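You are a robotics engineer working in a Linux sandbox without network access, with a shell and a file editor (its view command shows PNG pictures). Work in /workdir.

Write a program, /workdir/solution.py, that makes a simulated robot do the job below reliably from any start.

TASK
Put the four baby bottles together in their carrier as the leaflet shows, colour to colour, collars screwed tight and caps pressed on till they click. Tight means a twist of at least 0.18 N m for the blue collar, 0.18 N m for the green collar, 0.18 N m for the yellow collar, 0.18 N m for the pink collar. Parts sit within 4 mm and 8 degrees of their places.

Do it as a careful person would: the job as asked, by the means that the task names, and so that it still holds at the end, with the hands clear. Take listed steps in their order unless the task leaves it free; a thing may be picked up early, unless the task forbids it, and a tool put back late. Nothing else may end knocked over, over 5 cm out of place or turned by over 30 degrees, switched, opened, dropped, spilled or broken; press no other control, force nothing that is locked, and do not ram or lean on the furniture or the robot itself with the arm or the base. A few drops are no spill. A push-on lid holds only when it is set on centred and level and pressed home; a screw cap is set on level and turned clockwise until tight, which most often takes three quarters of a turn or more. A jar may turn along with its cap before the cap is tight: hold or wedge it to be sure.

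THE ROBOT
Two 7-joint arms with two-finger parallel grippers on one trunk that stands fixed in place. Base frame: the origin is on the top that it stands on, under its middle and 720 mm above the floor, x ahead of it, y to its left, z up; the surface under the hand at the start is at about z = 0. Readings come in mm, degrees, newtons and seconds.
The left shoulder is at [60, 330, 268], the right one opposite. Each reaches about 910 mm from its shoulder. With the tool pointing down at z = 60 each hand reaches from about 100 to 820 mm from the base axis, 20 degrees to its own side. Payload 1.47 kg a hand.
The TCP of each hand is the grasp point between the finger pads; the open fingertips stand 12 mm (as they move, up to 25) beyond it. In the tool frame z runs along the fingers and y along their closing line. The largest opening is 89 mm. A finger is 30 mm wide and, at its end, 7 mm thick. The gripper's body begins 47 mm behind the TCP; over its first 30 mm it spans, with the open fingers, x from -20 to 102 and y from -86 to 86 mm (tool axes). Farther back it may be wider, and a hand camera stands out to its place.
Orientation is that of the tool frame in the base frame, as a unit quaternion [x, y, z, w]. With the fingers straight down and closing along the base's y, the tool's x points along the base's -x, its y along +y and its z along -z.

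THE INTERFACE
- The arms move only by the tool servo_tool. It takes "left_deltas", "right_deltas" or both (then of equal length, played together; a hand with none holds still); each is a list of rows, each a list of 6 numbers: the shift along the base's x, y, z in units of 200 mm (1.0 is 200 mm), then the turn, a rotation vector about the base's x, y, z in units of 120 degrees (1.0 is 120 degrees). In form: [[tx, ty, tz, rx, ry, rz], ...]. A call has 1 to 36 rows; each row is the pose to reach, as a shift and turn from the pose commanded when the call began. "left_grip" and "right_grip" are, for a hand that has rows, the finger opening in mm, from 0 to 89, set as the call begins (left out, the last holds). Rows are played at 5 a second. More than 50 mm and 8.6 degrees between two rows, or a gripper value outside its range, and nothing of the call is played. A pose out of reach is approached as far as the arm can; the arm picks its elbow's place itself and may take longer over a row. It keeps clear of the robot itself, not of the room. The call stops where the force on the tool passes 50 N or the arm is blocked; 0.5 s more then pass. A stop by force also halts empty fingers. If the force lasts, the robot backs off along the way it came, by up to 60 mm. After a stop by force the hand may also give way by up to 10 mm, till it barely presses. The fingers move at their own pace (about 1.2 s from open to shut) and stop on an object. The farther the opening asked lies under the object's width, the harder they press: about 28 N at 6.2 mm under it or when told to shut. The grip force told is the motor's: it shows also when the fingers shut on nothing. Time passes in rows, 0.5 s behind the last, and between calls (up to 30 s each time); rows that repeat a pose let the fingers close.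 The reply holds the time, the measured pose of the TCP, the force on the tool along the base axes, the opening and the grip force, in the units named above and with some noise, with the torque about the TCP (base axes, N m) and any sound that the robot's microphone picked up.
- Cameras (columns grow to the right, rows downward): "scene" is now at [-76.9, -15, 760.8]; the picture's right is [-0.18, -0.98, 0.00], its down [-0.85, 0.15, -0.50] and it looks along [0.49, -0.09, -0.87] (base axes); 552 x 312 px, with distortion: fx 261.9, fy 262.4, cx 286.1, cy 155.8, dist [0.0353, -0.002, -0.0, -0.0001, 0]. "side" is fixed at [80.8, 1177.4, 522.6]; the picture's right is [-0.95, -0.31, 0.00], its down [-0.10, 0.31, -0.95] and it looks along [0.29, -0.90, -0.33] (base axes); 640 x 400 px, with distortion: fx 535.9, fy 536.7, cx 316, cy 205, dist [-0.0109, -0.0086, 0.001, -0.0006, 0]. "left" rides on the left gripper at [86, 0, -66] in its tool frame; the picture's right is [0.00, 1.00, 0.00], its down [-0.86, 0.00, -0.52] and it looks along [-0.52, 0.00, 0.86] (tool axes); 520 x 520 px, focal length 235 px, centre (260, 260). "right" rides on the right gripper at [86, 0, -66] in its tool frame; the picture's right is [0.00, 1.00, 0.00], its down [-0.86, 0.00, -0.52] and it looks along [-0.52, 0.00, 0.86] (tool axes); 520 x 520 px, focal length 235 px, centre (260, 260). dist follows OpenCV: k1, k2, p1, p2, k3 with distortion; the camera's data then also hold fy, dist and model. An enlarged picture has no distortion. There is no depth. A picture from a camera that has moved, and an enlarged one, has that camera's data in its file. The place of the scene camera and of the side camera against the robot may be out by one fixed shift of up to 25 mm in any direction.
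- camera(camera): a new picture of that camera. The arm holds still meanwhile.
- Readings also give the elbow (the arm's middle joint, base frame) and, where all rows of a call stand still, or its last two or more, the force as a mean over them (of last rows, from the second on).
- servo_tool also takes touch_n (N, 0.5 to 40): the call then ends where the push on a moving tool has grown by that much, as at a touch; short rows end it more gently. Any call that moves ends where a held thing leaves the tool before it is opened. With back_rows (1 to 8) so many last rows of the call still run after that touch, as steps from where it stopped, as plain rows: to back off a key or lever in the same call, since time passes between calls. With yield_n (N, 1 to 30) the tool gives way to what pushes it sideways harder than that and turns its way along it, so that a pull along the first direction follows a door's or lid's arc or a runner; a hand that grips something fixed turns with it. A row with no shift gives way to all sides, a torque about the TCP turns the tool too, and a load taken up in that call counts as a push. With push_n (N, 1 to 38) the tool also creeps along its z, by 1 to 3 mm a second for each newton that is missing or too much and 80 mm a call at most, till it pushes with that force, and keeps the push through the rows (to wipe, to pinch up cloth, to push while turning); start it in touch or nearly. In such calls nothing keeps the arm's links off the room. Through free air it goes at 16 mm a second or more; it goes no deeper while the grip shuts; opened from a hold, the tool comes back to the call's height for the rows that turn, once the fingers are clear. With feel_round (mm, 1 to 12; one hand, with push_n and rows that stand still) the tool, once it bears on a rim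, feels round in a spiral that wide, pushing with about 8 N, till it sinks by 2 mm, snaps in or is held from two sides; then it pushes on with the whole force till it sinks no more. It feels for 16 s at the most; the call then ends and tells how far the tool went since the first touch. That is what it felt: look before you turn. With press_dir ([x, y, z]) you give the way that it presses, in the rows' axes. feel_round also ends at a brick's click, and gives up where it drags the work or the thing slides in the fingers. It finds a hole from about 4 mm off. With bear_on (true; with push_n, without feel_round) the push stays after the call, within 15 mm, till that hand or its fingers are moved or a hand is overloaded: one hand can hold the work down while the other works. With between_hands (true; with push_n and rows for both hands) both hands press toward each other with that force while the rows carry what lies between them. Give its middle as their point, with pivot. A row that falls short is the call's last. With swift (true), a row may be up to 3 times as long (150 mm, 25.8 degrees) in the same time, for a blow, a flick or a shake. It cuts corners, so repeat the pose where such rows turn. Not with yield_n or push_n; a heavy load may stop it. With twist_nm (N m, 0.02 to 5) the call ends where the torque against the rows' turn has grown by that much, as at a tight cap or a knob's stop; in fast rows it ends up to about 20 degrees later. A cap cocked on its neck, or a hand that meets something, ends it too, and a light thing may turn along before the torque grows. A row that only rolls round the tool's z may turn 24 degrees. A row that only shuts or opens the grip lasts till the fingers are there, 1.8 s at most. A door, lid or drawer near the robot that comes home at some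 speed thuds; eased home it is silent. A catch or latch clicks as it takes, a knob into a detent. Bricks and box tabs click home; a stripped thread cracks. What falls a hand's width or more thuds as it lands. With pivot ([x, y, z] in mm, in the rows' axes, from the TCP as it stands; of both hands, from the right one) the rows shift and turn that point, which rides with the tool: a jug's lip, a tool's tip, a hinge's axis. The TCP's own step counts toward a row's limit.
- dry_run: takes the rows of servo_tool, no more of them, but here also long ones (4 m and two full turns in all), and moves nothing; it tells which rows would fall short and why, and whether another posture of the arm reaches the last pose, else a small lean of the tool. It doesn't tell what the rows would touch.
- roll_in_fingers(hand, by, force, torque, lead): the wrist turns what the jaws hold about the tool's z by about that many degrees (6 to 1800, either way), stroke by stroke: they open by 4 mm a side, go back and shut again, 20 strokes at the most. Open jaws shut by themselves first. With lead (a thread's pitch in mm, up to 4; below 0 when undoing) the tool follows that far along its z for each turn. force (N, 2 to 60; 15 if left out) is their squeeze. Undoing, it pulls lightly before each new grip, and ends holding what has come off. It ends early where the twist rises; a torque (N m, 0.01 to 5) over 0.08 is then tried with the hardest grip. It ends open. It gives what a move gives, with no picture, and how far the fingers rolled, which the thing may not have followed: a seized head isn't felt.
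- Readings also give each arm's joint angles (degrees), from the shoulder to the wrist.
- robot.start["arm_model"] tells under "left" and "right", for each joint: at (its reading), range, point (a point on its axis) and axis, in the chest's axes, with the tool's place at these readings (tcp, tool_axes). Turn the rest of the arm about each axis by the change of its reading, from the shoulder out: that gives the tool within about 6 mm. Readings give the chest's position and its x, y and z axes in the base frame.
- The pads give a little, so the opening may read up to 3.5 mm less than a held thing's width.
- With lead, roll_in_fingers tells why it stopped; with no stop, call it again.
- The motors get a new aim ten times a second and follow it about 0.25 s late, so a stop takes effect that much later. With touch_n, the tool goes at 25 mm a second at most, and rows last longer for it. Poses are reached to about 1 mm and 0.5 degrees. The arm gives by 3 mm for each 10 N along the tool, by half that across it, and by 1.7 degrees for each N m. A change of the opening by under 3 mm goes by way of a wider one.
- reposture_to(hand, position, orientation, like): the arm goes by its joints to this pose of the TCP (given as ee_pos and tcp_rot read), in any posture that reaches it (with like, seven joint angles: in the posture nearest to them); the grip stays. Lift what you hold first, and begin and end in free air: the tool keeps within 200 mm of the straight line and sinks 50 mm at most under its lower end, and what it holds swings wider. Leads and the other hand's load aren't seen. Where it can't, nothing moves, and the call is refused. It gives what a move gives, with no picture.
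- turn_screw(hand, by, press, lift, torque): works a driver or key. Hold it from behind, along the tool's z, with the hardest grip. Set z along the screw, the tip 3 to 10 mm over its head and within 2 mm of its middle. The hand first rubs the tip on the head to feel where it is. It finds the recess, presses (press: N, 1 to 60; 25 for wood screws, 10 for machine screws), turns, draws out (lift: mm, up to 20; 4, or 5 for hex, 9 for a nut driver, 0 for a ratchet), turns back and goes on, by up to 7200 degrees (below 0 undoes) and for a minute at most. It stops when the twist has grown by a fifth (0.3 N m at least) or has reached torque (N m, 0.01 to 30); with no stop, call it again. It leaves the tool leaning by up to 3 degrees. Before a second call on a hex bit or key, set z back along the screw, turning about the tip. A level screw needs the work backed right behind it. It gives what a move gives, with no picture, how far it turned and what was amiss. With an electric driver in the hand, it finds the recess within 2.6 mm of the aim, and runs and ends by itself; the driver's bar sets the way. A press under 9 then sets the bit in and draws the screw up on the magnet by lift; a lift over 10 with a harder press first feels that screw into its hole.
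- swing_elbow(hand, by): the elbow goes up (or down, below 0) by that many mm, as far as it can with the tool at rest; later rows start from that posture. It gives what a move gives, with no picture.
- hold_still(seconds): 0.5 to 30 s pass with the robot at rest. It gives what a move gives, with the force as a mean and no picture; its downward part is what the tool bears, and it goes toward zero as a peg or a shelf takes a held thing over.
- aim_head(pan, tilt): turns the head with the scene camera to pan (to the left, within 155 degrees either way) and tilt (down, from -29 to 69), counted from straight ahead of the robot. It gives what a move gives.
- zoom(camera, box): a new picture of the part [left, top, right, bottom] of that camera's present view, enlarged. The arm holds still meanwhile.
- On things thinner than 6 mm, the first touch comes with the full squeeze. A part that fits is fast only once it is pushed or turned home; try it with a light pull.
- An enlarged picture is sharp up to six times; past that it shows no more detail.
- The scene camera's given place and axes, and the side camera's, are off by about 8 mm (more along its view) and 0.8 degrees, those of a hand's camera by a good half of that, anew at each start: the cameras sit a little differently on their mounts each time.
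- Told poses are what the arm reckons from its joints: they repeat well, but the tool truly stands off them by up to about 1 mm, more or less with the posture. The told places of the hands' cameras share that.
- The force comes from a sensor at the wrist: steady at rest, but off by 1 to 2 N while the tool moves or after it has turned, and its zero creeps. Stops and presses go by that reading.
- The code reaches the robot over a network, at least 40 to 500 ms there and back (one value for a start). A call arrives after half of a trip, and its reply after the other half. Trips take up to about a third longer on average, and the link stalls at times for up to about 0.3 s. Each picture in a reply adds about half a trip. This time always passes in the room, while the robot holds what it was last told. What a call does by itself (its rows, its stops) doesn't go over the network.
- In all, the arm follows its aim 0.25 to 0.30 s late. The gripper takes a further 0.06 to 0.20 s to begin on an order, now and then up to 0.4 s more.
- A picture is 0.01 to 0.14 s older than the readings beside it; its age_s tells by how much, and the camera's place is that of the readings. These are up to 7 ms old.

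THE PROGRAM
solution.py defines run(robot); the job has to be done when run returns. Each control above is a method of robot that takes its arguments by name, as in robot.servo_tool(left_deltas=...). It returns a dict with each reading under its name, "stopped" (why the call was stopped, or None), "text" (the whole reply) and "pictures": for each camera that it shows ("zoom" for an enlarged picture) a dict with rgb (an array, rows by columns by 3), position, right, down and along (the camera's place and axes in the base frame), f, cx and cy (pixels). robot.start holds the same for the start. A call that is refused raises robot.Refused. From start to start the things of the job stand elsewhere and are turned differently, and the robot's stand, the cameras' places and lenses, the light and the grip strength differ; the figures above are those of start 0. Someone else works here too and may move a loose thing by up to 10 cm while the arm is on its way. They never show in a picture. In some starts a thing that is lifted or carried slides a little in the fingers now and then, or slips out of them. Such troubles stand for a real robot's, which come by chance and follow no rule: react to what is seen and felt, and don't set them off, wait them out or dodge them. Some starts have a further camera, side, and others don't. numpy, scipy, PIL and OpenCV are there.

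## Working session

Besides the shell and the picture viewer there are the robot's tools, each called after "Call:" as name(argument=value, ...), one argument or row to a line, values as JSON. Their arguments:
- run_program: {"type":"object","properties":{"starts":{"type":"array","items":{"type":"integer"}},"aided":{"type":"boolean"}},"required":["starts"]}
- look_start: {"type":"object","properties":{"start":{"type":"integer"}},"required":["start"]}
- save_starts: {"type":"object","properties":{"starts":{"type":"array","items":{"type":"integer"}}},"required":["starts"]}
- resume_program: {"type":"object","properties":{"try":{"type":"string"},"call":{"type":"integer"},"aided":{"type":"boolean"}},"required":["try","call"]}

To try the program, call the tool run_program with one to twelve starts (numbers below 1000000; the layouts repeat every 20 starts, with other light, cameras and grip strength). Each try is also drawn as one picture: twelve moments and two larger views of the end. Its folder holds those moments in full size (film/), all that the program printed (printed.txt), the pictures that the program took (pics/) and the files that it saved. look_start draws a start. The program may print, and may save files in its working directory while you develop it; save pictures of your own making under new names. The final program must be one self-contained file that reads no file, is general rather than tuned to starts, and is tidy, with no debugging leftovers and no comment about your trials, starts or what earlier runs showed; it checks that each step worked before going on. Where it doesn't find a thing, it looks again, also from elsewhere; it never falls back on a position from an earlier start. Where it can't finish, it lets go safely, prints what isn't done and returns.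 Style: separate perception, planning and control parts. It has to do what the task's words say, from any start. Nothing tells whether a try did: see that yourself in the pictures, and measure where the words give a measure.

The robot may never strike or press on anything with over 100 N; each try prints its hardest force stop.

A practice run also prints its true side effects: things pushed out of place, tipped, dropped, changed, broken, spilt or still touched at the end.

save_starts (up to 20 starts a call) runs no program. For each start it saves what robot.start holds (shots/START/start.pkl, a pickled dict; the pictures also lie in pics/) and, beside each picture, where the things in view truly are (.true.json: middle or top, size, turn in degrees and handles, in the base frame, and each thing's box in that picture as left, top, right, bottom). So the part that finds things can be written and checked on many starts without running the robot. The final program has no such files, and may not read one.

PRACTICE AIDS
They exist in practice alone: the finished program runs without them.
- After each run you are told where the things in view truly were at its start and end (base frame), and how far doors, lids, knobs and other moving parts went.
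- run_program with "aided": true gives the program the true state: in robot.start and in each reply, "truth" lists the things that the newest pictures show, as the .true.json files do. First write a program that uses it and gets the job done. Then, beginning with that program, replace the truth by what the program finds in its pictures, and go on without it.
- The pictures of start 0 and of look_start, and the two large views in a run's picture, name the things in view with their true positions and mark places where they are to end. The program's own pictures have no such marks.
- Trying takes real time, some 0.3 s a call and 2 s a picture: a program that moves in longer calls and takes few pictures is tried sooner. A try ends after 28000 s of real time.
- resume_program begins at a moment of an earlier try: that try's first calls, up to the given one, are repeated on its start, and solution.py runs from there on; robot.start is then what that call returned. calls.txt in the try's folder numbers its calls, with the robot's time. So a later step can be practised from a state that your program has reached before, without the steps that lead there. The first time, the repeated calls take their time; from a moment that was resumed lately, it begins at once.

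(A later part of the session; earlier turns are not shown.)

Call:
run_program(
  starts=[1002,1084,1010,1012,1093,1099,1001,1017],
  aided=true,
)

```text
start 1002: the program ran to its end; ended at 1102 s after 689 calls; force stops 2, the hardest at 50 N; side effects: none; picture: runs/038_start1002/film.png
truly, at the start (base frame, mm): bottle carrier middle [325.0, -22.0, 15.0], turned -90.0 degrees; blue baby bottle middle [379.0, 285.0, 63.0], turned -105.0 degrees; rubber teat middle [533.0, 426.0, 22.0], turned -51.0 degrees; green baby bottle middle [485.0, 358.0, 55.0], turned 95.0 degrees; rubber teat middle [191.0, 139.0, 22.0], turned -27.0 degrees; yellow baby bottle middle [388.0, 461.0, 55.0], turned -75.0 degrees; rubber teat middle [219.0, 381.0, 30.0], turned 90.0 degrees; pink baby bottle middle [302.0, 381.0, 63.0], turned -90.0 degrees; rubber teat middle [60.0, 183.0, 22.0], turned -100.0 degrees; blue collar middle [237.0, -257.0, 18.0], turned 90.0 degrees; blue bottle cap middle [223.0, -147.0, 23.0], turned -81.0 degrees; green collar middle [453.0, -433.0, 14.0], turned 14.0 degrees; green bottle cap middle [511.0, -268.0, 23.0], turned 158.0 degrees; yellow collar middle [323.0, -348.0, 18.0], turned -97.0 degrees; yellow bottle cap middle [441.0, -38.0, 23.0], turned -104.0 degrees; pink collar middle [429.0, -515.0, 10.0], turned 49.0 degrees
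truly, at the end (base frame, mm): bottle carrier middle [326.0, -21.0, 15.0], turned -90.0 degrees; blue baby bottle middle [329.0, 99.0, 63.0], turned 47.0 degrees; rubber teat middle [328.0, 99.0, 133.0], turned 76.0 degrees; green baby bottle middle [329.0, 19.0, 63.0], turned -122.0 degrees; rubber teat middle [330.0, -141.0, 133.0], turned -55.0 degrees; yellow baby bottle middle [328.0, -61.0, 63.0], turned 86.0 degrees; rubber teat middle [329.0, 18.0, 133.0], turned -135.0 degrees; pink baby bottle middle [330.0, -141.0, 63.0], turned 173.0 degrees; rubber teat middle [327.0, -62.0, 133.0], turned 150.0 degrees; blue collar middle [329.0, 99.0, 115.0], turned 134.0 degrees; blue bottle cap middle [329.0, 99.0, 141.0], turned 17.0 degrees; green collar middle [329.0, 19.0, 115.0], turned 88.0 degrees; green bottle cap middle [329.0, 19.0, 141.0], turned -170.0 degrees; yellow collar middle [328.0, -61.0, 115.0], turned -2.0 degrees; yellow bottle cap middle [328.0, -61.0, 141.0], turned -114.0 degrees; pink collar middle [330.0, -141.0, 115.0], turned 111.0 degrees
Setback: the yellow collar is not in the fingers, which stand at 0 mm.
All four bottles are put together.
calls 689 pics 161 clock 1102 real 2287 cpu 158 MB 498 cpus 2

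start 1084: the program ran to its end; ended at 1139 s after 653 calls; force stops 0; side effects: none; picture: runs/038_start1084/film.png
truly, at the start (base frame, mm): bottle carrier middle [257.0, 41.0, 15.0], turned -92.0 degrees; blue baby bottle middle [483.0, 328.0, 26.0], turned -96.0 degrees; rubber teat middle [134.0, 189.0, 22.0], turned -175.0 degrees; green baby bottle middle [401.0, 120.0, 55.0], turned 175.0 degrees; rubber teat middle [361.0, 190.0, 22.0], turned 119.0 degrees; yellow baby bottle middle [383.0, 450.0, 63.0], turned -63.0 degrees; rubber teat middle [187.0, 433.0, 30.0], turned 90.0 degrees; pink baby bottle middle [270.0, 433.0, 63.0], turned -90.0 degrees; rubber teat middle [377.0, 288.0, 30.0], turned 97.0 degrees; blue collar middle [387.0, -284.0, 18.0], turned 4.0 degrees; blue bottle cap middle [385.0, 1.0, 23.0], turned -99.0 degrees; green collar middle [269.0, -302.0, 18.0], turned 0.0 degrees; green bottle cap middle [254.0, -374.0, 31.0], turned -88.0 degrees; yellow collar middle [187.0, -373.0, 18.0], turned 90.0 degrees; yellow bottle cap middle [441.0, -429.0, 24.0], turned 72.0 degrees; pink collar middle [178.0, -471.0, 10.0], turned 157.0 degrees
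truly, at the end (base frame, mm): bottle carrier middle [257.0, 41.0, 15.0], turned -92.0 degrees; blue baby bottle middle [265.0, 160.0, 63.0], turned -169.0 degrees; rubber teat middle [260.0, 1.0, 133.0], turned 165.0 degrees; green baby bottle middle [263.0, 82.0, 63.0], turned 142.0 degrees; rubber teat middle [254.0, -79.0, 133.0], turned -5.0 degrees; yellow baby bottle middle [260.0, 2.0, 63.0], turned -169.0 degrees; rubber teat middle [265.0, 160.0, 133.0], turned -19.0 degrees; pink baby bottle middle [255.0, -79.0, 63.0], turned 96.0 degrees; rubber teat middle [263.0, 82.0, 133.0], turned 45.0 degrees; blue collar middle [265.0, 160.0, 115.0], turned -157.0 degrees; blue bottle cap middle [265.0, 160.0, 141.0], turned -99.0 degrees; green collar middle [263.0, 82.0, 115.0], turned 56.0 degrees; green bottle cap middle [263.0, 82.0, 141.0], turned -16.0 degrees; yellow collar middle [260.0, 2.0, 115.0], turned -45.0 degrees; yellow bottle cap middle [260.0, 2.0, 141.0], turned 88.0 degrees; pink collar middle [255.0, -79.0, 115.0], turned -23.0 degrees
All four bottles are put together.
calls 653 pics 146 clock 1139 real 2370 cpu 175 MB 464 cpus 2

start 1010: the program ran to its end; ended at 1253 s after 700 calls; force stops 0; side effects: none; picture: runs/038_start1010/film.png
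truly, at the start (base frame, mm): bottle carrier middle [365.0, -70.0, 15.0], turned -89.0 degrees; blue baby bottle middle [485.0, 66.0, 55.0], turned 39.0 degrees; rubber teat middle [180.0, 203.0, 22.0], turned 164.0 degrees; green baby bottle middle [471.0, -180.0, 55.0], turned -154.0 degrees; rubber teat middle [641.0, 259.0, 22.0], turned -38.0 degrees; yellow baby bottle middle [480.0, 346.0, 63.0], turned -89.0 degrees; rubber teat middle [527.0, 182.0, 18.0], turned -92.0 degrees; pink baby bottle middle [370.0, 333.0, 63.0], turned -90.0 degrees; rubber teat middle [216.0, 67.0, 22.0], turned 125.0 degrees; blue collar middle [287.0, -307.0, 18.0], turned 90.0 degrees; blue bottle cap middle [358.0, -391.0, 31.0], turned 153.0 degrees; green collar middle [418.0, -288.0, 18.0], turned -49.0 degrees; green bottle cap middle [464.0, -29.0, 23.0], turned 61.0 degrees; yellow collar middle [256.0, -205.0, 10.0], turned -52.0 degrees; yellow bottle cap middle [439.0, -490.0, 31.0], turned 68.0 degrees; pink collar middle [443.0, -584.0, 11.0], turned 85.0 degrees
truly, at the end (base frame, mm): bottle carrier middle [365.0, -70.0, 15.0], turned -89.0 degrees; blue baby bottle middle [376.0, 78.0, 56.0], turned -3.0 degrees; rubber teat middle [370.0, -109.0, 133.0], turned 55.0 degrees; green baby bottle middle [368.0, -30.0, 63.0], turned -147.0 degrees; yellow baby bottle middle [370.0, -110.0, 63.0], turned 87.0 degrees; rubber teat middle [302.0, -99.0, 12.0], turned -145.0 degrees; pink baby bottle middle [370.0, -189.0, 63.0], turned -179.0 degrees; rubber teat middle [370.0, -189.0, 133.0], turned 101.0 degrees; blue collar middle [287.0, -307.0, 18.0], turned 90.0 degrees; blue bottle cap middle [358.0, -391.0, 31.0], turned 153.0 degrees; green collar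 middle [368.0, -30.0, 115.0], turned 167.0 degrees; green bottle cap middle [368.0, -30.0, 141.0], turned 98.0 degrees; yellow collar middle [370.0, -110.0, 115.0], turned -11.0 degrees; yellow bottle cap middle [370.0, -110.0, 141.0], turned 132.0 degrees; pink collar middle [370.0, -189.0, 115.0], turned -107.0 degrees; pink bottle cap middle [370.0, -189.0, 141.0], turned -85.0 degrees
Setback: the teat is not in the fingers, which stand at 0 mm.
Setback: the teat does not sit in its place.
Setback: the left hand did not get through: out of reach.
Setback: the teat does not sit in its place.
Setback: the teat does not sit in its place.
Setback: the teat does not sit in its place.
Not done: teat of the blue bottle, collar of the blue bottle, cap of the blue bottle
calls 700 pics 158 clock 1253 real 2145 cpu 249 MB 466 cpus 2

start 1012: the program ran to its end; ended at 918 s after 550 calls; force stops 0; side effects: none; picture: runs/038_start1012/film.png
truly, at the start (base frame, mm): bottle carrier middle [297.0, -37.0, 15.0], turned -91.0 degrees; blue baby bottle middle [438.0, 16.0, 55.0], turned -12.0 degrees; rubber teat middle [436.0, 233.0, 30.0], turned 14.0 degrees; green baby bottle middle [422.0, 304.0, 63.0], turned -14.0 degrees; rubber teat middle [364.0, 489.0, 22.0], turned 179.0 degrees; yellow baby bottle middle [529.0, 419.0, 55.0], turned -20.0 degrees; rubber teat middle [237.0, 383.0, 30.0], turned 90.0 degrees; pink baby bottle middle [72.0, 194.0, 55.0], turned -43.0 degrees; rubber teat middle [425.0, 476.0, 22.0], turned -94.0 degrees; blue collar middle [424.0, -61.0, 10.0], turned -104.0 degrees; blue bottle cap middle [519.0, -222.0, 23.0], turned 176.0 degrees; green collar middle [532.0, -419.0, 10.0], turned 126.0 degrees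; green bottle cap middle [412.0, -156.0, 23.0], turned -20.0 degrees; yellow collar middle [346.0, -408.0, 18.0], turned -135.0 degrees; yellow bottle cap middle [482.0, -334.0, 23.0], turned 72.0 degrees; pink collar middle [378.0, -539.0, 10.0], turned 77.0 degrees
truly, at the end (base frame, mm): bottle carrier middle [297.0, -37.0, 15.0], turned -90.0 degrees; blue baby bottle middle [301.0, 83.0, 63.0], turned -51.0 degrees; rubber teat middle [300.0, -157.0, 133.0], turned -20.0 degrees; green baby bottle middle [300.0, 2.0, 63.0], turned -102.0 degrees; rubber teat middle [299.0, 2.0, 133.0], turned 70.0 degrees; yellow baby bottle middle [300.0, -76.0, 63.0], turned -120.0 degrees; rubber teat middle [301.0, -77.0, 133.0], turned 2.0 degrees; pink baby bottle middle [300.0, -157.0, 63.0], turned -42.0 degrees; rubber teat middle [301.0, 83.0, 133.0], turned 168.0 degrees; blue collar middle [301.0, 83.0, 115.0], turned 69.0 degrees; blue bottle cap middle [301.0, 83.0, 141.0], turned -44.0 degrees; green collar middle [300.0, 2.0, 115.0], turned -20.0 degrees; green bottle cap middle [300.0, 2.0, 141.0], turned 16.0 degrees; yellow collar middle [300.0, -76.0, 115.0], turned 74.0 degrees; yellow bottle cap middle [300.0, -76.0, 141.0], turned 109.0 degrees; pink collar middle [300.0, -157.0, 115.0], turned -102.0 degrees
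Setback: the teat is not in the fingers, which stand at 0 mm.
Setback: the blue cap is not in the fingers, which stand at 46 mm.
All four bottles are put together.
calls 550 pics 119 clock 918 real 1668 cpu 132 MB 468 cpus 2

start 1093: the program ran to its end; ended at 1193 s after 684 calls; force stops 0; side effects: red towel was pushed out of place; picture: runs/038_start1093/film.png
truly, at the start (base frame, mm): bottle carrier middle [359.0, 13.0, 15.0], turned -90.0 degrees; blue baby bottle middle [486.0, 24.0, 55.0], turned 62.0 degrees; rubber teat middle [366.0, 336.0, 30.0], turned 91.0 degrees; green baby bottle middle [438.0, 398.0, 63.0], turned 9.0 degrees; rubber teat middle [482.0, 320.0, 30.0], turned -94.0 degrees; yellow baby bottle middle [631.0, 323.0, 55.0], turned -98.0 degrees; rubber teat middle [282.0, 417.0, 30.0], turned 91.0 degrees; pink baby bottle middle [365.0, 419.0, 63.0], turned -89.0 degrees; rubber teat middle [185.0, 368.0, 22.0], turned 7.0 degrees; blue collar middle [287.0, -207.0, 18.0], turned 90.0 degrees; blue bottle cap middle [385.0, -214.0, 31.0], turned -39.0 degrees; green collar middle [535.0, -447.0, 13.0], turned -136.0 degrees; green bottle cap middle [476.0, -127.0, 23.0], turned -149.0 degrees; yellow collar middle [581.0, -205.0, 10.0], turned -125.0 degrees; yellow bottle cap middle [369.0, -365.0, 31.0], turned -72.0 degrees; pink collar middle [187.0, -120.0, 10.0], turned -113.0 degrees
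truly, at the end (base frame, mm): bottle carrier middle [359.0, 13.0, 15.0], turned -91.0 degrees; blue baby bottle middle [364.0, 133.0, 63.0], turned 16.0 degrees; rubber teat middle [363.0, 133.0, 133.0], turned -45.0 degrees; green baby bottle middle [363.0, 54.0, 63.0], turned -67.0 degrees; rubber teat middle [362.0, -106.0, 133.0], turned -180.0 degrees; yellow baby bottle middle [361.0, -28.0, 63.0], turned 59.0 degrees; rubber teat middle [363.0, 53.0, 133.0], turned -6.0 degrees; pink baby bottle middle [362.0, -106.0, 63.0], turned 169.0 degrees; rubber teat middle [361.0, -27.0, 133.0], turned -120.0 degrees; blue collar middle [364.0, 133.0, 115.0], turned -102.0 degrees; blue bottle cap middle [364.0, 133.0, 141.0], turned -40.0 degrees; green collar middle [363.0, 54.0, 115.0], turned -43.0 degrees; green bottle cap middle [363.0, 54.0, 141.0], turned -137.0 degrees; yellow collar middle [361.0, -28.0, 115.0], turned 122.0 degrees; yellow bottle cap middle [361.0, -28.0, 141.0], turned -22.0 degrees; pink collar middle [362.0, -106.0, 115.0], turned 11.0 degrees
Setback: the teat is not in the fingers, which stand at 0 mm.
Setback: the teat is not in the fingers, which stand at 0 mm.
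All four bottles are put together.
calls 684 pics 158 clock 1193 real 2506 cpu 191 MB 468 cpus 2

start 1099: the program ran to its end; ended at 2604 s after 1286 calls; force stops 0; side effects: none; picture: runs/038_start1099/film.png
truly, at the start (base frame, mm): bottle carrier middle [370.0, -70.0, 15.0], turned -90.0 degrees; blue baby bottle middle [456.0, 207.0, 63.0], turned 145.0 degrees; rubber teat middle [574.0, 402.0, 22.0], turned -95.0 degrees; green baby bottle middle [480.0, -61.0, 55.0], turned -98.0 degrees; rubber teat middle [558.0, 265.0, 22.0], turned 38.0 degrees; yellow baby bottle middle [232.0, 65.0, 55.0], turned 104.0 degrees; rubber teat middle [173.0, 135.0, 22.0], turned 108.0 degrees; pink baby bottle middle [370.0, 333.0, 63.0], turned -90.0 degrees; rubber teat middle [462.0, 71.0, 22.0], turned -93.0 degrees; blue collar middle [486.0, -276.0, 15.0], turned -23.0 degrees; blue bottle cap middle [563.0, -329.0, 23.0], turned -5.0 degrees; green collar middle [416.0, -468.0, 18.0], turned 4.0 degrees; green bottle cap middle [262.0, -229.0, 23.0], turned 97.0 degrees; yellow collar middle [399.0, -603.0, 10.0], turned 83.0 degrees; yellow bottle cap middle [374.0, -277.0, 31.0], turned 1.0 degrees; pink bottle cap middle [509.0, -464.0, 27.0], turned 67.0 degrees
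truly, at the end (base frame, mm): bottle carrier middle [370.0, -70.0, 15.0], turned -90.0 degrees; blue baby bottle middle [373.0, 51.0, 63.0], turned 99.0 degrees; rubber teat middle [373.0, 51.0, 133.0], turned 58.0 degrees; green baby bottle middle [373.0, -28.0, 63.0], turned 119.0 degrees; rubber teat middle [373.0, -29.0, 133.0], turned -164.0 degrees; yellow baby bottle middle [373.0, -109.0, 63.0], turned 59.0 degrees; rubber teat middle [374.0, -108.0, 133.0], turned 26.0 degrees; pink baby bottle middle [373.0, -191.0, 63.0], turned -145.0 degrees; rubber teat middle [374.0, -191.0, 133.0], turned -124.0 degrees; blue collar middle [373.0, 51.0, 115.0], turned 150.0 degrees; blue bottle cap middle [563.0, -329.0, 23.0], turned -5.0 degrees; green collar middle [373.0, -28.0, 115.0], turned 79.0 degrees; green bottle cap middle [262.0, -229.0, 23.0], turned 97.0 degrees; yellow collar middle [373.0, -109.0, 115.0], turned -81.0 degrees; yellow bottle cap middle [374.0, -277.0, 31.0], turned 1.0 degrees; pink collar middle [539.0, -557.0, 22.0], turned -124.0 degrees
Setback: the teat is not in the fingers, which stand at 0 mm.
Setback: the blue collar is not in the fingers, which stand at 0 mm.
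Setback: the collar for the pink bottle is not to be got hold of.
Setback: the collar for the pink bottle is not to be got hold of.
Setback: the pink collar is not in the fingers, which stand at 3 mm.
Setback: the collar for the pink bottle is not to be got hold of.
ABORTED by the development limits
calls 1286 pics 377 clock 2604 real 4605 cpu 704 MB 537 cpus 2

start 1001: the program ran to its end; ended at 937 s after 528 calls; force stops 0; side effects: none; picture: runs/038_start1001/film.png
truly, at the start (base frame, mm): bottle carrier middle [370.0, 130.0, 15.0], turned -90.0 degrees; blue baby bottle middle [574.0, 514.0, 25.0], turned -90.0 degrees; rubber teat middle [380.0, 454.0, 30.0], turned 83.0 degrees; green baby bottle middle [494.0, 300.0, 55.0], turned 62.0 degrees; rubber teat middle [370.0, 371.0, 30.0], turned 83.0 degrees; yellow baby bottle middle [499.0, 552.0, 63.0], turned 33.0 degrees; rubber teat middle [184.0, 509.0, 22.0], turned -88.0 degrees; pink baby bottle middle [389.0, 536.0, 63.0], turned -97.0 degrees; rubber teat middle [220.0, 253.0, 22.0], turned -60.0 degrees; blue collar middle [575.0, -278.0, 10.0], turned -179.0 degrees; blue bottle cap middle [370.0, -107.0, 31.0], turned 90.0 degrees; green collar middle [481.0, 101.0, 10.0], turned 3.0 degrees; green bottle cap middle [335.0, -384.0, 23.0], turned 71.0 degrees; yellow collar middle [287.0, -273.0, 18.0], turned 90.0 degrees; yellow bottle cap middle [563.0, -121.0, 23.0], turned -5.0 degrees; pink collar middle [409.0, -258.0, 18.0], turned 148.0 degrees
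truly, at the end (base frame, mm): bottle carrier middle [370.0, 131.0, 15.0], turned -90.0 degrees; blue baby bottle middle [373.0, 252.0, 63.0], turned -81.0 degrees; rubber teat middle [374.0, 171.0, 133.0], turned 11.0 degrees; green baby bottle middle [374.0, 171.0, 63.0], turned 9.0 degrees; rubber teat middle [374.0, 90.0, 133.0], turned 11.0 degrees; yellow baby bottle middle [374.0, 90.0, 63.0], turned -60.0 degrees; rubber teat middle [374.0, 252.0, 133.0], turned -175.0 degrees; pink baby bottle middle [374.0, 11.0, 63.0], turned 160.0 degrees; rubber teat middle [374.0, 11.0, 133.0], turned -80.0 degrees; blue collar middle [373.0, 252.0, 115.0], turned 31.0 degrees; blue bottle cap middle [373.0, 252.0, 141.0], turned 109.0 degrees; green collar middle [374.0, 171.0, 115.0], turned 162.0 degrees; green bottle cap middle [374.0, 171.0, 141.0], turned 135.0 degrees; yellow collar middle [374.0, 90.0, 115.0], turned -91.0 degrees; yellow bottle cap middle [374.0, 90.0, 141.0], turned 43.0 degrees; pink collar middle [374.0, 11.0, 115.0], turned -32.0 degrees
All four bottles are put together.
calls 528 pics 109 clock 937 real 1838 cpu 160 MB 464 cpus 2

start 1017: the program ran to its end; ended at 1080 s after 615 calls; force stops 1, the hardest at 50 N; side effects: none; picture: runs/038_start1017/film.png
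truly, at the start (base frame, mm): bottle carrier middle [320.0, 30.0, 15.0], turned -90.0 degrees; blue baby bottle middle [558.0, 400.0, 55.0], turned 173.0 degrees; rubber teat middle [462.0, 336.0, 22.0], turned 90.0 degrees; green baby bottle middle [393.0, 319.0, 63.0], turned -112.0 degrees; rubber teat middle [456.0, 87.0, 22.0], turned 96.0 degrees; yellow baby bottle middle [514.0, 498.0, 55.0], turned 150.0 degrees; rubber teat middle [427.0, 149.0, 22.0], turned 128.0 degrees; pink baby bottle middle [468.0, 151.0, 26.0], turned 25.0 degrees; rubber teat middle [164.0, 382.0, 22.0], turned -9.0 degrees; blue collar middle [200.0, -71.0, 10.0], turned -83.0 degrees; blue bottle cap middle [362.0, -188.0, 31.0], turned 52.0 degrees; green collar middle [375.0, -474.0, 10.0], turned 142.0 degrees; green bottle cap middle [460.0, -303.0, 27.0], turned 104.0 degrees; yellow collar middle [237.0, -373.0, 18.0], turned 90.0 degrees; yellow bottle cap middle [428.0, -10.0, 23.0], turned 111.0 degrees; pink collar middle [320.0, -290.0, 18.0], turned 90.0 degrees
truly, at the end (base frame, mm): bottle carrier middle [320.0, 31.0, 15.0], turned -90.0 degrees; blue baby bottle middle [324.0, 151.0, 63.0], turned 109.0 degrees; rubber teat middle [324.0, 70.0, 133.0], turned 3.0 degrees; green baby bottle middle [324.0, 70.0, 63.0], turned 180.0 degrees; rubber teat middle [325.0, -90.0, 133.0], turned 68.0 degrees; yellow baby bottle middle [323.0, -9.0, 63.0], turned 60.0 degrees; rubber teat middle [324.0, -9.0, 133.0], turned 77.0 degrees; pink baby bottle middle [324.0, -90.0, 63.0], turned 91.0 degrees; rubber teat middle [325.0, 151.0, 133.0], turned 154.0 degrees; blue collar middle [324.0, 151.0, 115.0], turned 68.0 degrees; blue bottle cap middle [324.0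, 151.0, 141.0], turned 47.0 degrees; green collar middle [324.0, 70.0, 115.0], turned -31.0 degrees; green bottle cap middle [324.0, 70.0, 141.0], turned 157.0 degrees; yellow collar middle [323.0, -9.0, 115.0], turned -51.0 degrees; yellow bottle cap middle [323.0, -9.0, 141.0], turned 109.0 degrees; pink collar middle [324.0, -90.0, 115.0], turned -129.0 degrees
Setback: the teat is not in the fingers, which stand at 0 mm.
All four bottles are put together.
calls 615 pics 134 clock 1080 real 1956 cpu 202 MB 469 cpus 2
```

```bash
cd /workdir && cat sm; grep -n "MISHAP\|] fit \|next_transfer\|search" runs/038_start1010/log.txt | cut -d: -f2- | cut -c1-200 | sed -n 1,75p
```

```text
#!/bin/bash
# sm RUN [from] [to]: plans and mishaps of a try
awk -v lo=${2:-0} -v hi=${3:-99999} '{n=substr($1,2)+0} n>=lo && n<=hi' /workdir/runs/$1/log.txt | grep "next_transfer\|MISHAP\|survey\|REFUSED\|TOPPLE\|thud\|search ->\|refind\|Error\|passed its limit" | sed 's/ q \[[^]]*\]//; s/next_transfer -> //; s/  */ /g' | cut -c1-${4:-170} | head -70
#137 [150] fit ('bottle', 'pink')
#137 [150] next_transfer -> left pink bottle [370.9 333.9  61.6] t1.0 ERR [ 0.9  0.9 -1.4] tilt 0 lean 0 cost 0.0 open 48 goal [ 369.6 -189.7   62.8] t0
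#155 [195] fit ('bottle', 'yellow')
#155 [195] next_transfer -> left yellow bottle [481.8 346.1  64.3] t1.6 ERR [1.8 0.1 1.3] tilt 0 lean 0 cost 0.0 open 48 goal [ 368.8 -110.5   62.9] t0
#174 [234] fit ('bottle', 'green')
#174 [234] next_transfer -> right green bottle [ 471.3 -178.9   56.6] t1.0 ERR [0.3 1.1 1.6] tilt 0 lean 0 cost 0.0 open 48 goal [367.2 -30.7  63.1] t0
#192 [272] fit ('bottle', 'blue')
#192 [272] next_transfer -> left blue bottle [486.   65.9  55.6] t1.5 ERR [ 1.  -0.1  0.6] tilt 0 lean 0 cost 0.0 open 48 goal [364.7  50.2  63.2] t0
#210 [308] fit ('teat', 'pink')
#210 [308] next_transfer -> left teat [215.6  66.8  21.9] t0.3 ERR [-0.4 -0.2 -0.1] tilt 0 lean 0 cost 0.0 open 40 goal [ 369.4 -190.6  132.7] t0
#226 [332] fit ('teat', 'yellow')
#226 [332] next_transfer -> right teat [527.4 182.9  18.4] t86.4 ERR [0.4 0.9 0.4] tilt 85 lean 110 cost 0.4 open 49 goal [528.  276.   12.4] t110
#243 [372] next_transfer -> left teat [180.1 203.4  23. ] t6.1 ERR [0.1 0.4 1. ] tilt 0 lean -28 cost 0.2 open 40 goal [ 368.6 -110.7  132.8] t0
#264 [415] fit ('teat', 'green')
#264 [415] next_transfer -> right teat [528.3 275.6  12.4] t110.0 ERR [0.3 0.6 0.4] tilt 112 lean 86 cost 0.8 open 49 goal [576.  348.   24.8] t22
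#283 [457] next_transfer -> left teat [639.6 259.   22. ] t0.9 ERR [-1.4  0.   0. ] tilt 0 lean 0 cost 0.2 open 40 goal [366.8 -30.5 132.9] t0
#301 [493] fit ('teat', 'blue')
#301 [493] next_transfer -> left teat [575.8 348.5  21.9] t0.0 ERR [ 9.8  0.5 -0.1] tilt 0 lean 0 cost 0.0 open 40 goal [365.9  49.4 133. ] t0
#308 [508] MISHAP the teat is not in the fingers, which stand at 0 mm
#310 [511] search [('teat', 'amber')] [567.5 347.5  37.3]
#313 [516] search -> [] teat [622.1 306.8  22.3] t0.9 ERR [ 0.1 -0.2  0.3] tilt 0
#313 [516] fit ('teat', 'blue')
#313 [516] next_transfer -> left teat [622.1 306.8  22.3] t0.9 ERR [ 0.1 -0.2  0.3] tilt 0 lean 0 cost 0.1 open 40 goal [365.9  49.4 133. ] t0
#329 [543] MISHAP the teat does not sit in its place
#331 [554] search [('teat', 'amber')] [366.6  43.9 214.5]
#334 [559] search -> [] teat [189.   96.2  21.9] t0.4 ERR [-3.   9.2  9.9] tilt 112
#334 [559] fit ('teat', 'blue')
#334 [559] next_transfer -> left teat [189.   96.2  21.9] t0.4 ERR [-3.   9.2  9.9] tilt 112 lean -10 cost 0.1 open 40 goal [364.1  47.5 133. ] t0
#338 [564] next_transfer -> left teat [192.4  86.9  12. ] t112.1 ERR [ 0.4 -0.1 -0. ] tilt 112 lean 86 cost 0.3 open 49 goal [216.   12.   24.8] t22
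#355 [602] next_transfer -> left teat [216.3  12.4  21.9] t0.0 ERR [  0.3   0.4 -32.1] tilt 20 lean 0 cost 0.0 open 40 goal [364.1  47.5 133. ] t0
#359 [602] next_transfer -> left teat [216.3  12.4  21.9] t0.0 ERR [  0.3   0.4 -32.1] tilt 20 lean 0 cost 0.1 open 40 goal [364.1  47.5 133. ] t0
#359 [602] next_transfer -> left teat [216.3  12.4  21.9] t0.0 ERR [  0.3   0.4 -32.1] tilt 20 lean 0 cost 0.1 open 40 goal [364.1  47.5 133. ] t0
#363 [612] MISHAP the left hand did not get through: out of reach
#365 [614] search [] [212.2   2.1 205.1]
#365 [614] search -> [] teat [216.3  12.4  21.9] t0.0 ERR [  0.3   0.4 -32.1] tilt 20
#365 [614] fit ('teat', 'blue')
#365 [614] next_transfer -> left teat [216.3  12.4  21.9] t0.0 ERR [  0.3   0.4 -32.1] tilt 20 lean 0 cost 0.1 open 40 goal [364.1  47.5 133. ] t0
#369 [620] next_transfer -> right teat [220.8   3.5  22.5] t0.0 ERR [-0.2 -0.5  0.5] tilt 0 lean 0 cost 0.0 open 40 goal [364.1  47.5 133. ] t0
#393 [665] MISHAP the teat does not sit in its place
#395 [679] search [('teat', 'amber')] [367.8  51.6 210.8]
#403 [692] search -> [] teat [295.9  23.7  22.3] t2.4 ERR [ 0.9 -0.3  0.3] tilt 0
#403 [692] fit ('teat', 'blue')
#403 [692] next_transfer -> left teat [295.9  23.7  22.3] t2.4 ERR [ 0.9 -0.3  0.3] tilt 0 lean -10 cost 0.3 open 40 goal [364.6  48.5 133. ] t0
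#419 [725] MISHAP the teat does not sit in its place
#421 [738] search [('teat', 'amber')] [374.1  37.9 214.5]
#424 [742] search -> [] teat [189.3 -20.1  16.8] t98.4 ERR [ 0.3 -0.1  4.8] tilt 112
#424 [742] fit ('teat', 'blue')
#424 [742] next_transfer -> left teat [189.3 -20.1  16.8] t98.4 ERR [ 0.3 -0.1  4.8] tilt 112 lean 62 cost 0.6 open 49 goal [528.  276.   33.3] t0
#429 [758] next_transfer -> right teat [190.2 -19.9  12.1] t112.5 ERR [1.2 0.1 0.1] tilt 112 lean 86 cost 0.5 open 49 goal [216.  -84.   24.8] t22
#447 [800] next_transfer -> right teat [215.7 -83.7  21.9] t0.0 ERR [ -0.3   0.3 -33.1] tilt 22 lean 0 cost 0.0 open 40 goal [364.4  46.8 133. ] t0
#452 [812] next_transfer -> right teat [220.3 -75.   23.1] t0.0 ERR [0.3 1.  1.1] tilt 0 lean 0 cost 0.0 open 40 goal [364.4  46.8 133. ] t0
#471 [846] MISHAP the teat does not sit in its place
#473 [858] search [('teat', 'amber')] [369.6  50.9 212.8]
#478 [867] search -> [] teat [300.8 -93.6  22. ] t0.6 ERR [-1.2  5.4 10. ] tilt 112
#478 [867] fit ('collar', 'green')
#478 [867] next_transfer -> right green collar [ 417.9 -287.7   18.5] t1.0 ERR [-0.1  0.3  0.5] tilt 0 lean 0 cost 0.1 open 63 goal [367.  -29.9 121.6] t0
#524 [950] fit ('collar', 'yellow')
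#524 [950] next_transfer -> left yellow collar [ 255.6 -205.3   10.8] t1.5 ERR [-0.4 -0.3  0.8] tilt 0 lean 0 cost 0.1 open 63 goal [ 367.4 -110.3  121.4] t0
#572 [1048] fit ('collar', 'pink')
#572 [1048] next_transfer -> right pink collar [ 442.6 -584.4   10.7] t2.1 ERR [-0.4 -0.4 -0.3] tilt 2 lean 0 cost 0.8 open 63 goal [ 432.  -372.    17.5] t0
#603 [1087] next_transfer -> right pink collar [ 432.1 -371.7   17.5] t0.0 ERR [ 0.1  0.3 -0.5] tilt 0 lean 0 cost 0.0 open 63 goal [ 371.  -190.4  121.3] t0
#647 [1166] fit ('cap', 'green')
#647 [1166] next_transfer -> right green cap [463.5 -29.2  23.3] t0.6 ERR [-0.5 -0.2  0.3] tilt 0 lean 0 cost 0.1 open 63 goal [367.2 -28.9 142.6] t0
#664 [1193] fit ('cap', 'yellow')
#664 [1193] next_transfer -> right yellow cap [ 439.3 -490.4   29.4] t2.2 ERR [ 0.3 -0.4 -1.6] tilt 0 lean 0 cost 0.0 open 63 goal [ 367.7 -109.9  142.5] t0
#681 [1222] fit ('cap', 'pink')
#681 [1222] next_transfer -> right pink cap [ 565.9 -306.8   23.6] t0.2  lean 0 cost 0.1 open 63 goal [ 370.1 -189.1  142.3] t0
```

```bash
cd /workdir && ls && wc -l src/* && ./lg 038_start1010 186 212 200
```

```text
build.sh
built.py
dev.py
exp
layouts.pkl
lg
mk.sh
pics
pv
pw
runs
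shots
sm
solution.py
src
start0
tools.py
view
   550 src/a_models.py
   304 src/b_fit.py
   119 src/c_find.py
   191 src/d_find.py
   440 src/e_plan.py
   169 src/f_control.py
   685 src/g_job.py
     9 src/shapes.txt
  2467 total
#186 [266] r 16 {} [367.7 -30.4 169.6] [-135. -0. -0.] F [-0.1, -0.2, -0.8] Mz 0.0 w 36.0 28
#187 [266] close snug 0.39 score 0.64/130 green bottle [367.1 -30.6 105.4] t0.5 ERR [0.1 0.4 0.4] tilt 0 moved [-0.3 -0. 0.7]
#187 [266] examine_held -> True origin [ -0.3 -0.2 119.2] lean 0.1 roll 0.1
#187 [266] examine_seat -> 0.67 carrier [367.2 -69.8 0. ] 91.2 [366.4 -29.8 8.1]
#188 [267] r 2 {} [366. -30.2 164.4] [-135. 0. 0.] F [0.1, -0.2, -1.0] Mz 0.0 w 36.0 28
#189 [270] r 9 {touch_n: 5} [366.9 -29.7 127.5] [-135. 0. 0.] F [0.1, 0.2, 0.4] Mz 0.0 w 36.0 28 stopped in row 9: touch
#190 [271] r 1 {right_grip: 48.0} [367. -29.7 127.4] [-135. 0. 0.] F [0.0, 0.1, -0.1] Mz 0.01 w 47.9 0
#191 [272] r 3 {} [366.3 -29.8 192.4] [-135. 0. 0.] F [0.1, -0.1, -0.2] Mz 0.0 w 47.9 0
#192 [272] close snug 0.37 score 0.60/130 green bottle [367.3 -29. 63.9] t0.8 ERR [0.3 1. 0.9] tilt 0 moved [0.9 0.8 0.8]
#192 [272] fit (bottle, blue)
#192 [272] next_transfer -> left blue bottle [486. 65.9 55.6] t1.5 ERR [ 1. -0.1 0.6] tilt 0 lean 0 cost 0.0 open 48 goal [364.7 50.2 63.2] t0
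#194 [278] r 19 {} [ 179.6 -559.7 349.8] [118. -0. -0.] F [0.0, 0.0, -0.4] Mz 0.01 w 47.9 0
#196 [283] l 19 {left_grip: 48.0} [483.1 64.9 185.8] [141. -1. 1.] F [0.6, -0.4, 0.2] Mz 0.0 w 47.9 0
#198 [283] close snug 0.35 score 0.50/165 blue bottle [485.3 65.6 56.1] t0.0 ERR [ 0.3 -0.4 1.1] tilt 0 moved [-0.7 -0.2 0.5]
#198 [283] close snug 0.26 score 0.07/0 blue bottle [481. 72.9 27.5] t170.8 ERR [ -4. 6.9 -27.5] tilt 0 moved [-4.3 7.3 5. ]
#198 [283] close snug 0.20 score 0.14/132 blue bottle [507.9 74.3 65.6] t56.1 ERR [22.9 8.3 10.6] tilt 0 moved [ 3.5 1.9 17.2]
#198 [283] close snug 0.31 score 0.07/0 blue bottle [470.1 77.8 23.1] t162.4 ERR [-14.9 11.8 -31.9] tilt 0 moved [-9.9 9.8 -1.3]
#198 [283] close snug 0.29 score 0.82/22 blue bottle [482.6 68.1 73.1] t17.6 ERR [-2.4 2.1 18.1] tilt 0 moved [ 1.2 -1.5 6.6]
#198 [283] _find -> 1 views, gone [teat]
#199 [293] l 2 {} [484.6 66.3 175.7] [141. 0. 0.] F [0.1, -0.3, 0.1] Mz 0.0 w 47.9 0
#200 [296] l 8 {touch_n: 5} [485.5 65.7 120.4] [141. -0. -0.] F [0.4, -0.1, -0.1] Mz 0.0 w 47.9 0
#201 [298] l 1 {left_grip: 0.0} [485.7 65.8 120.8] [141. -0. 0.] F [0.0, -0.1, -0.1] Mz 0.0 w 35.3 28
#202 [299] l 3 {} [485.9 65.5 145.7] [141. -0. 0.] F [0.3, 0.0, -0.6] Mz -0.01 w 35.3 28
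#204 [301] l 7 {} [364.5 50. 170.3] [135. -0. -0.] F [0.6, 0.0, -0.8] Mz -0.01 w 35.3 28
#205 [301] close snug 0.34 score 0.61/129 blue bottle [363.9 49.9 105.2] t0.8 ERR [-0.1 -1.1 1.2] tilt 1 moved [-0.4 -0.3 -0.2]
#205 [301] examine_held -> True origin [ -0.1 1.2 120.1] lean 0.1 roll -0.7
#205 [301] examine_seat -> 0.56 carrier [367.5 -70.6 0. ] 90.9 [365.6 49.4 8.2]
#206 [303] l 2 {} [365.7 49.3 164.7] [135. -1. 0.] F [0.6, -0.1, -0.8] Mz -0.01 w 35.3 28
#207 [306] l 9 {touch_n: 5} [365.8 48.6 128.9] [135. -1. -0.] F [-0.6, 0.0, 0.7] Mz 0.0 w 35.3 28 stopped in row 9: touch
#208 [307] l 1 {left_grip: 48.0} [365.8 48.6 128.8] [135. -1. -0.] F [-0.3, 0.0, 0.0] Mz 0.0 w 48.2 0
#209 [308] l 3 {} [364.7 48.2 194.3] [135. -1. -0.] F [-0.5, 0.1, 0.1] Mz 0.0 w 48.2 0
#210 [308] close snug 0.36 score 0.59/132 blue bottle [367.4 49.3 64.2] t0.7 ERR [ 1.4 -0.7 1.2] tilt 0 moved [ 1.8 -0. 1. ]
#210 [308] fit (teat, pink)
#210 [308] next_transfer -> left teat [215.6 66.8 21.9] t0.3 ERR [-0.4 -0.2 -0.1] tilt 0 lean 0 cost 0.0 open 40 goal [ 369.4 -190.6 132.7] t0
#212 [312] l 9 {left_grip: 40.0} [214.6 67. 101.2] [114. -0. 0.] F [-0.4, 0.2, 0.4] Mz -0.01 w 40.3 0
```

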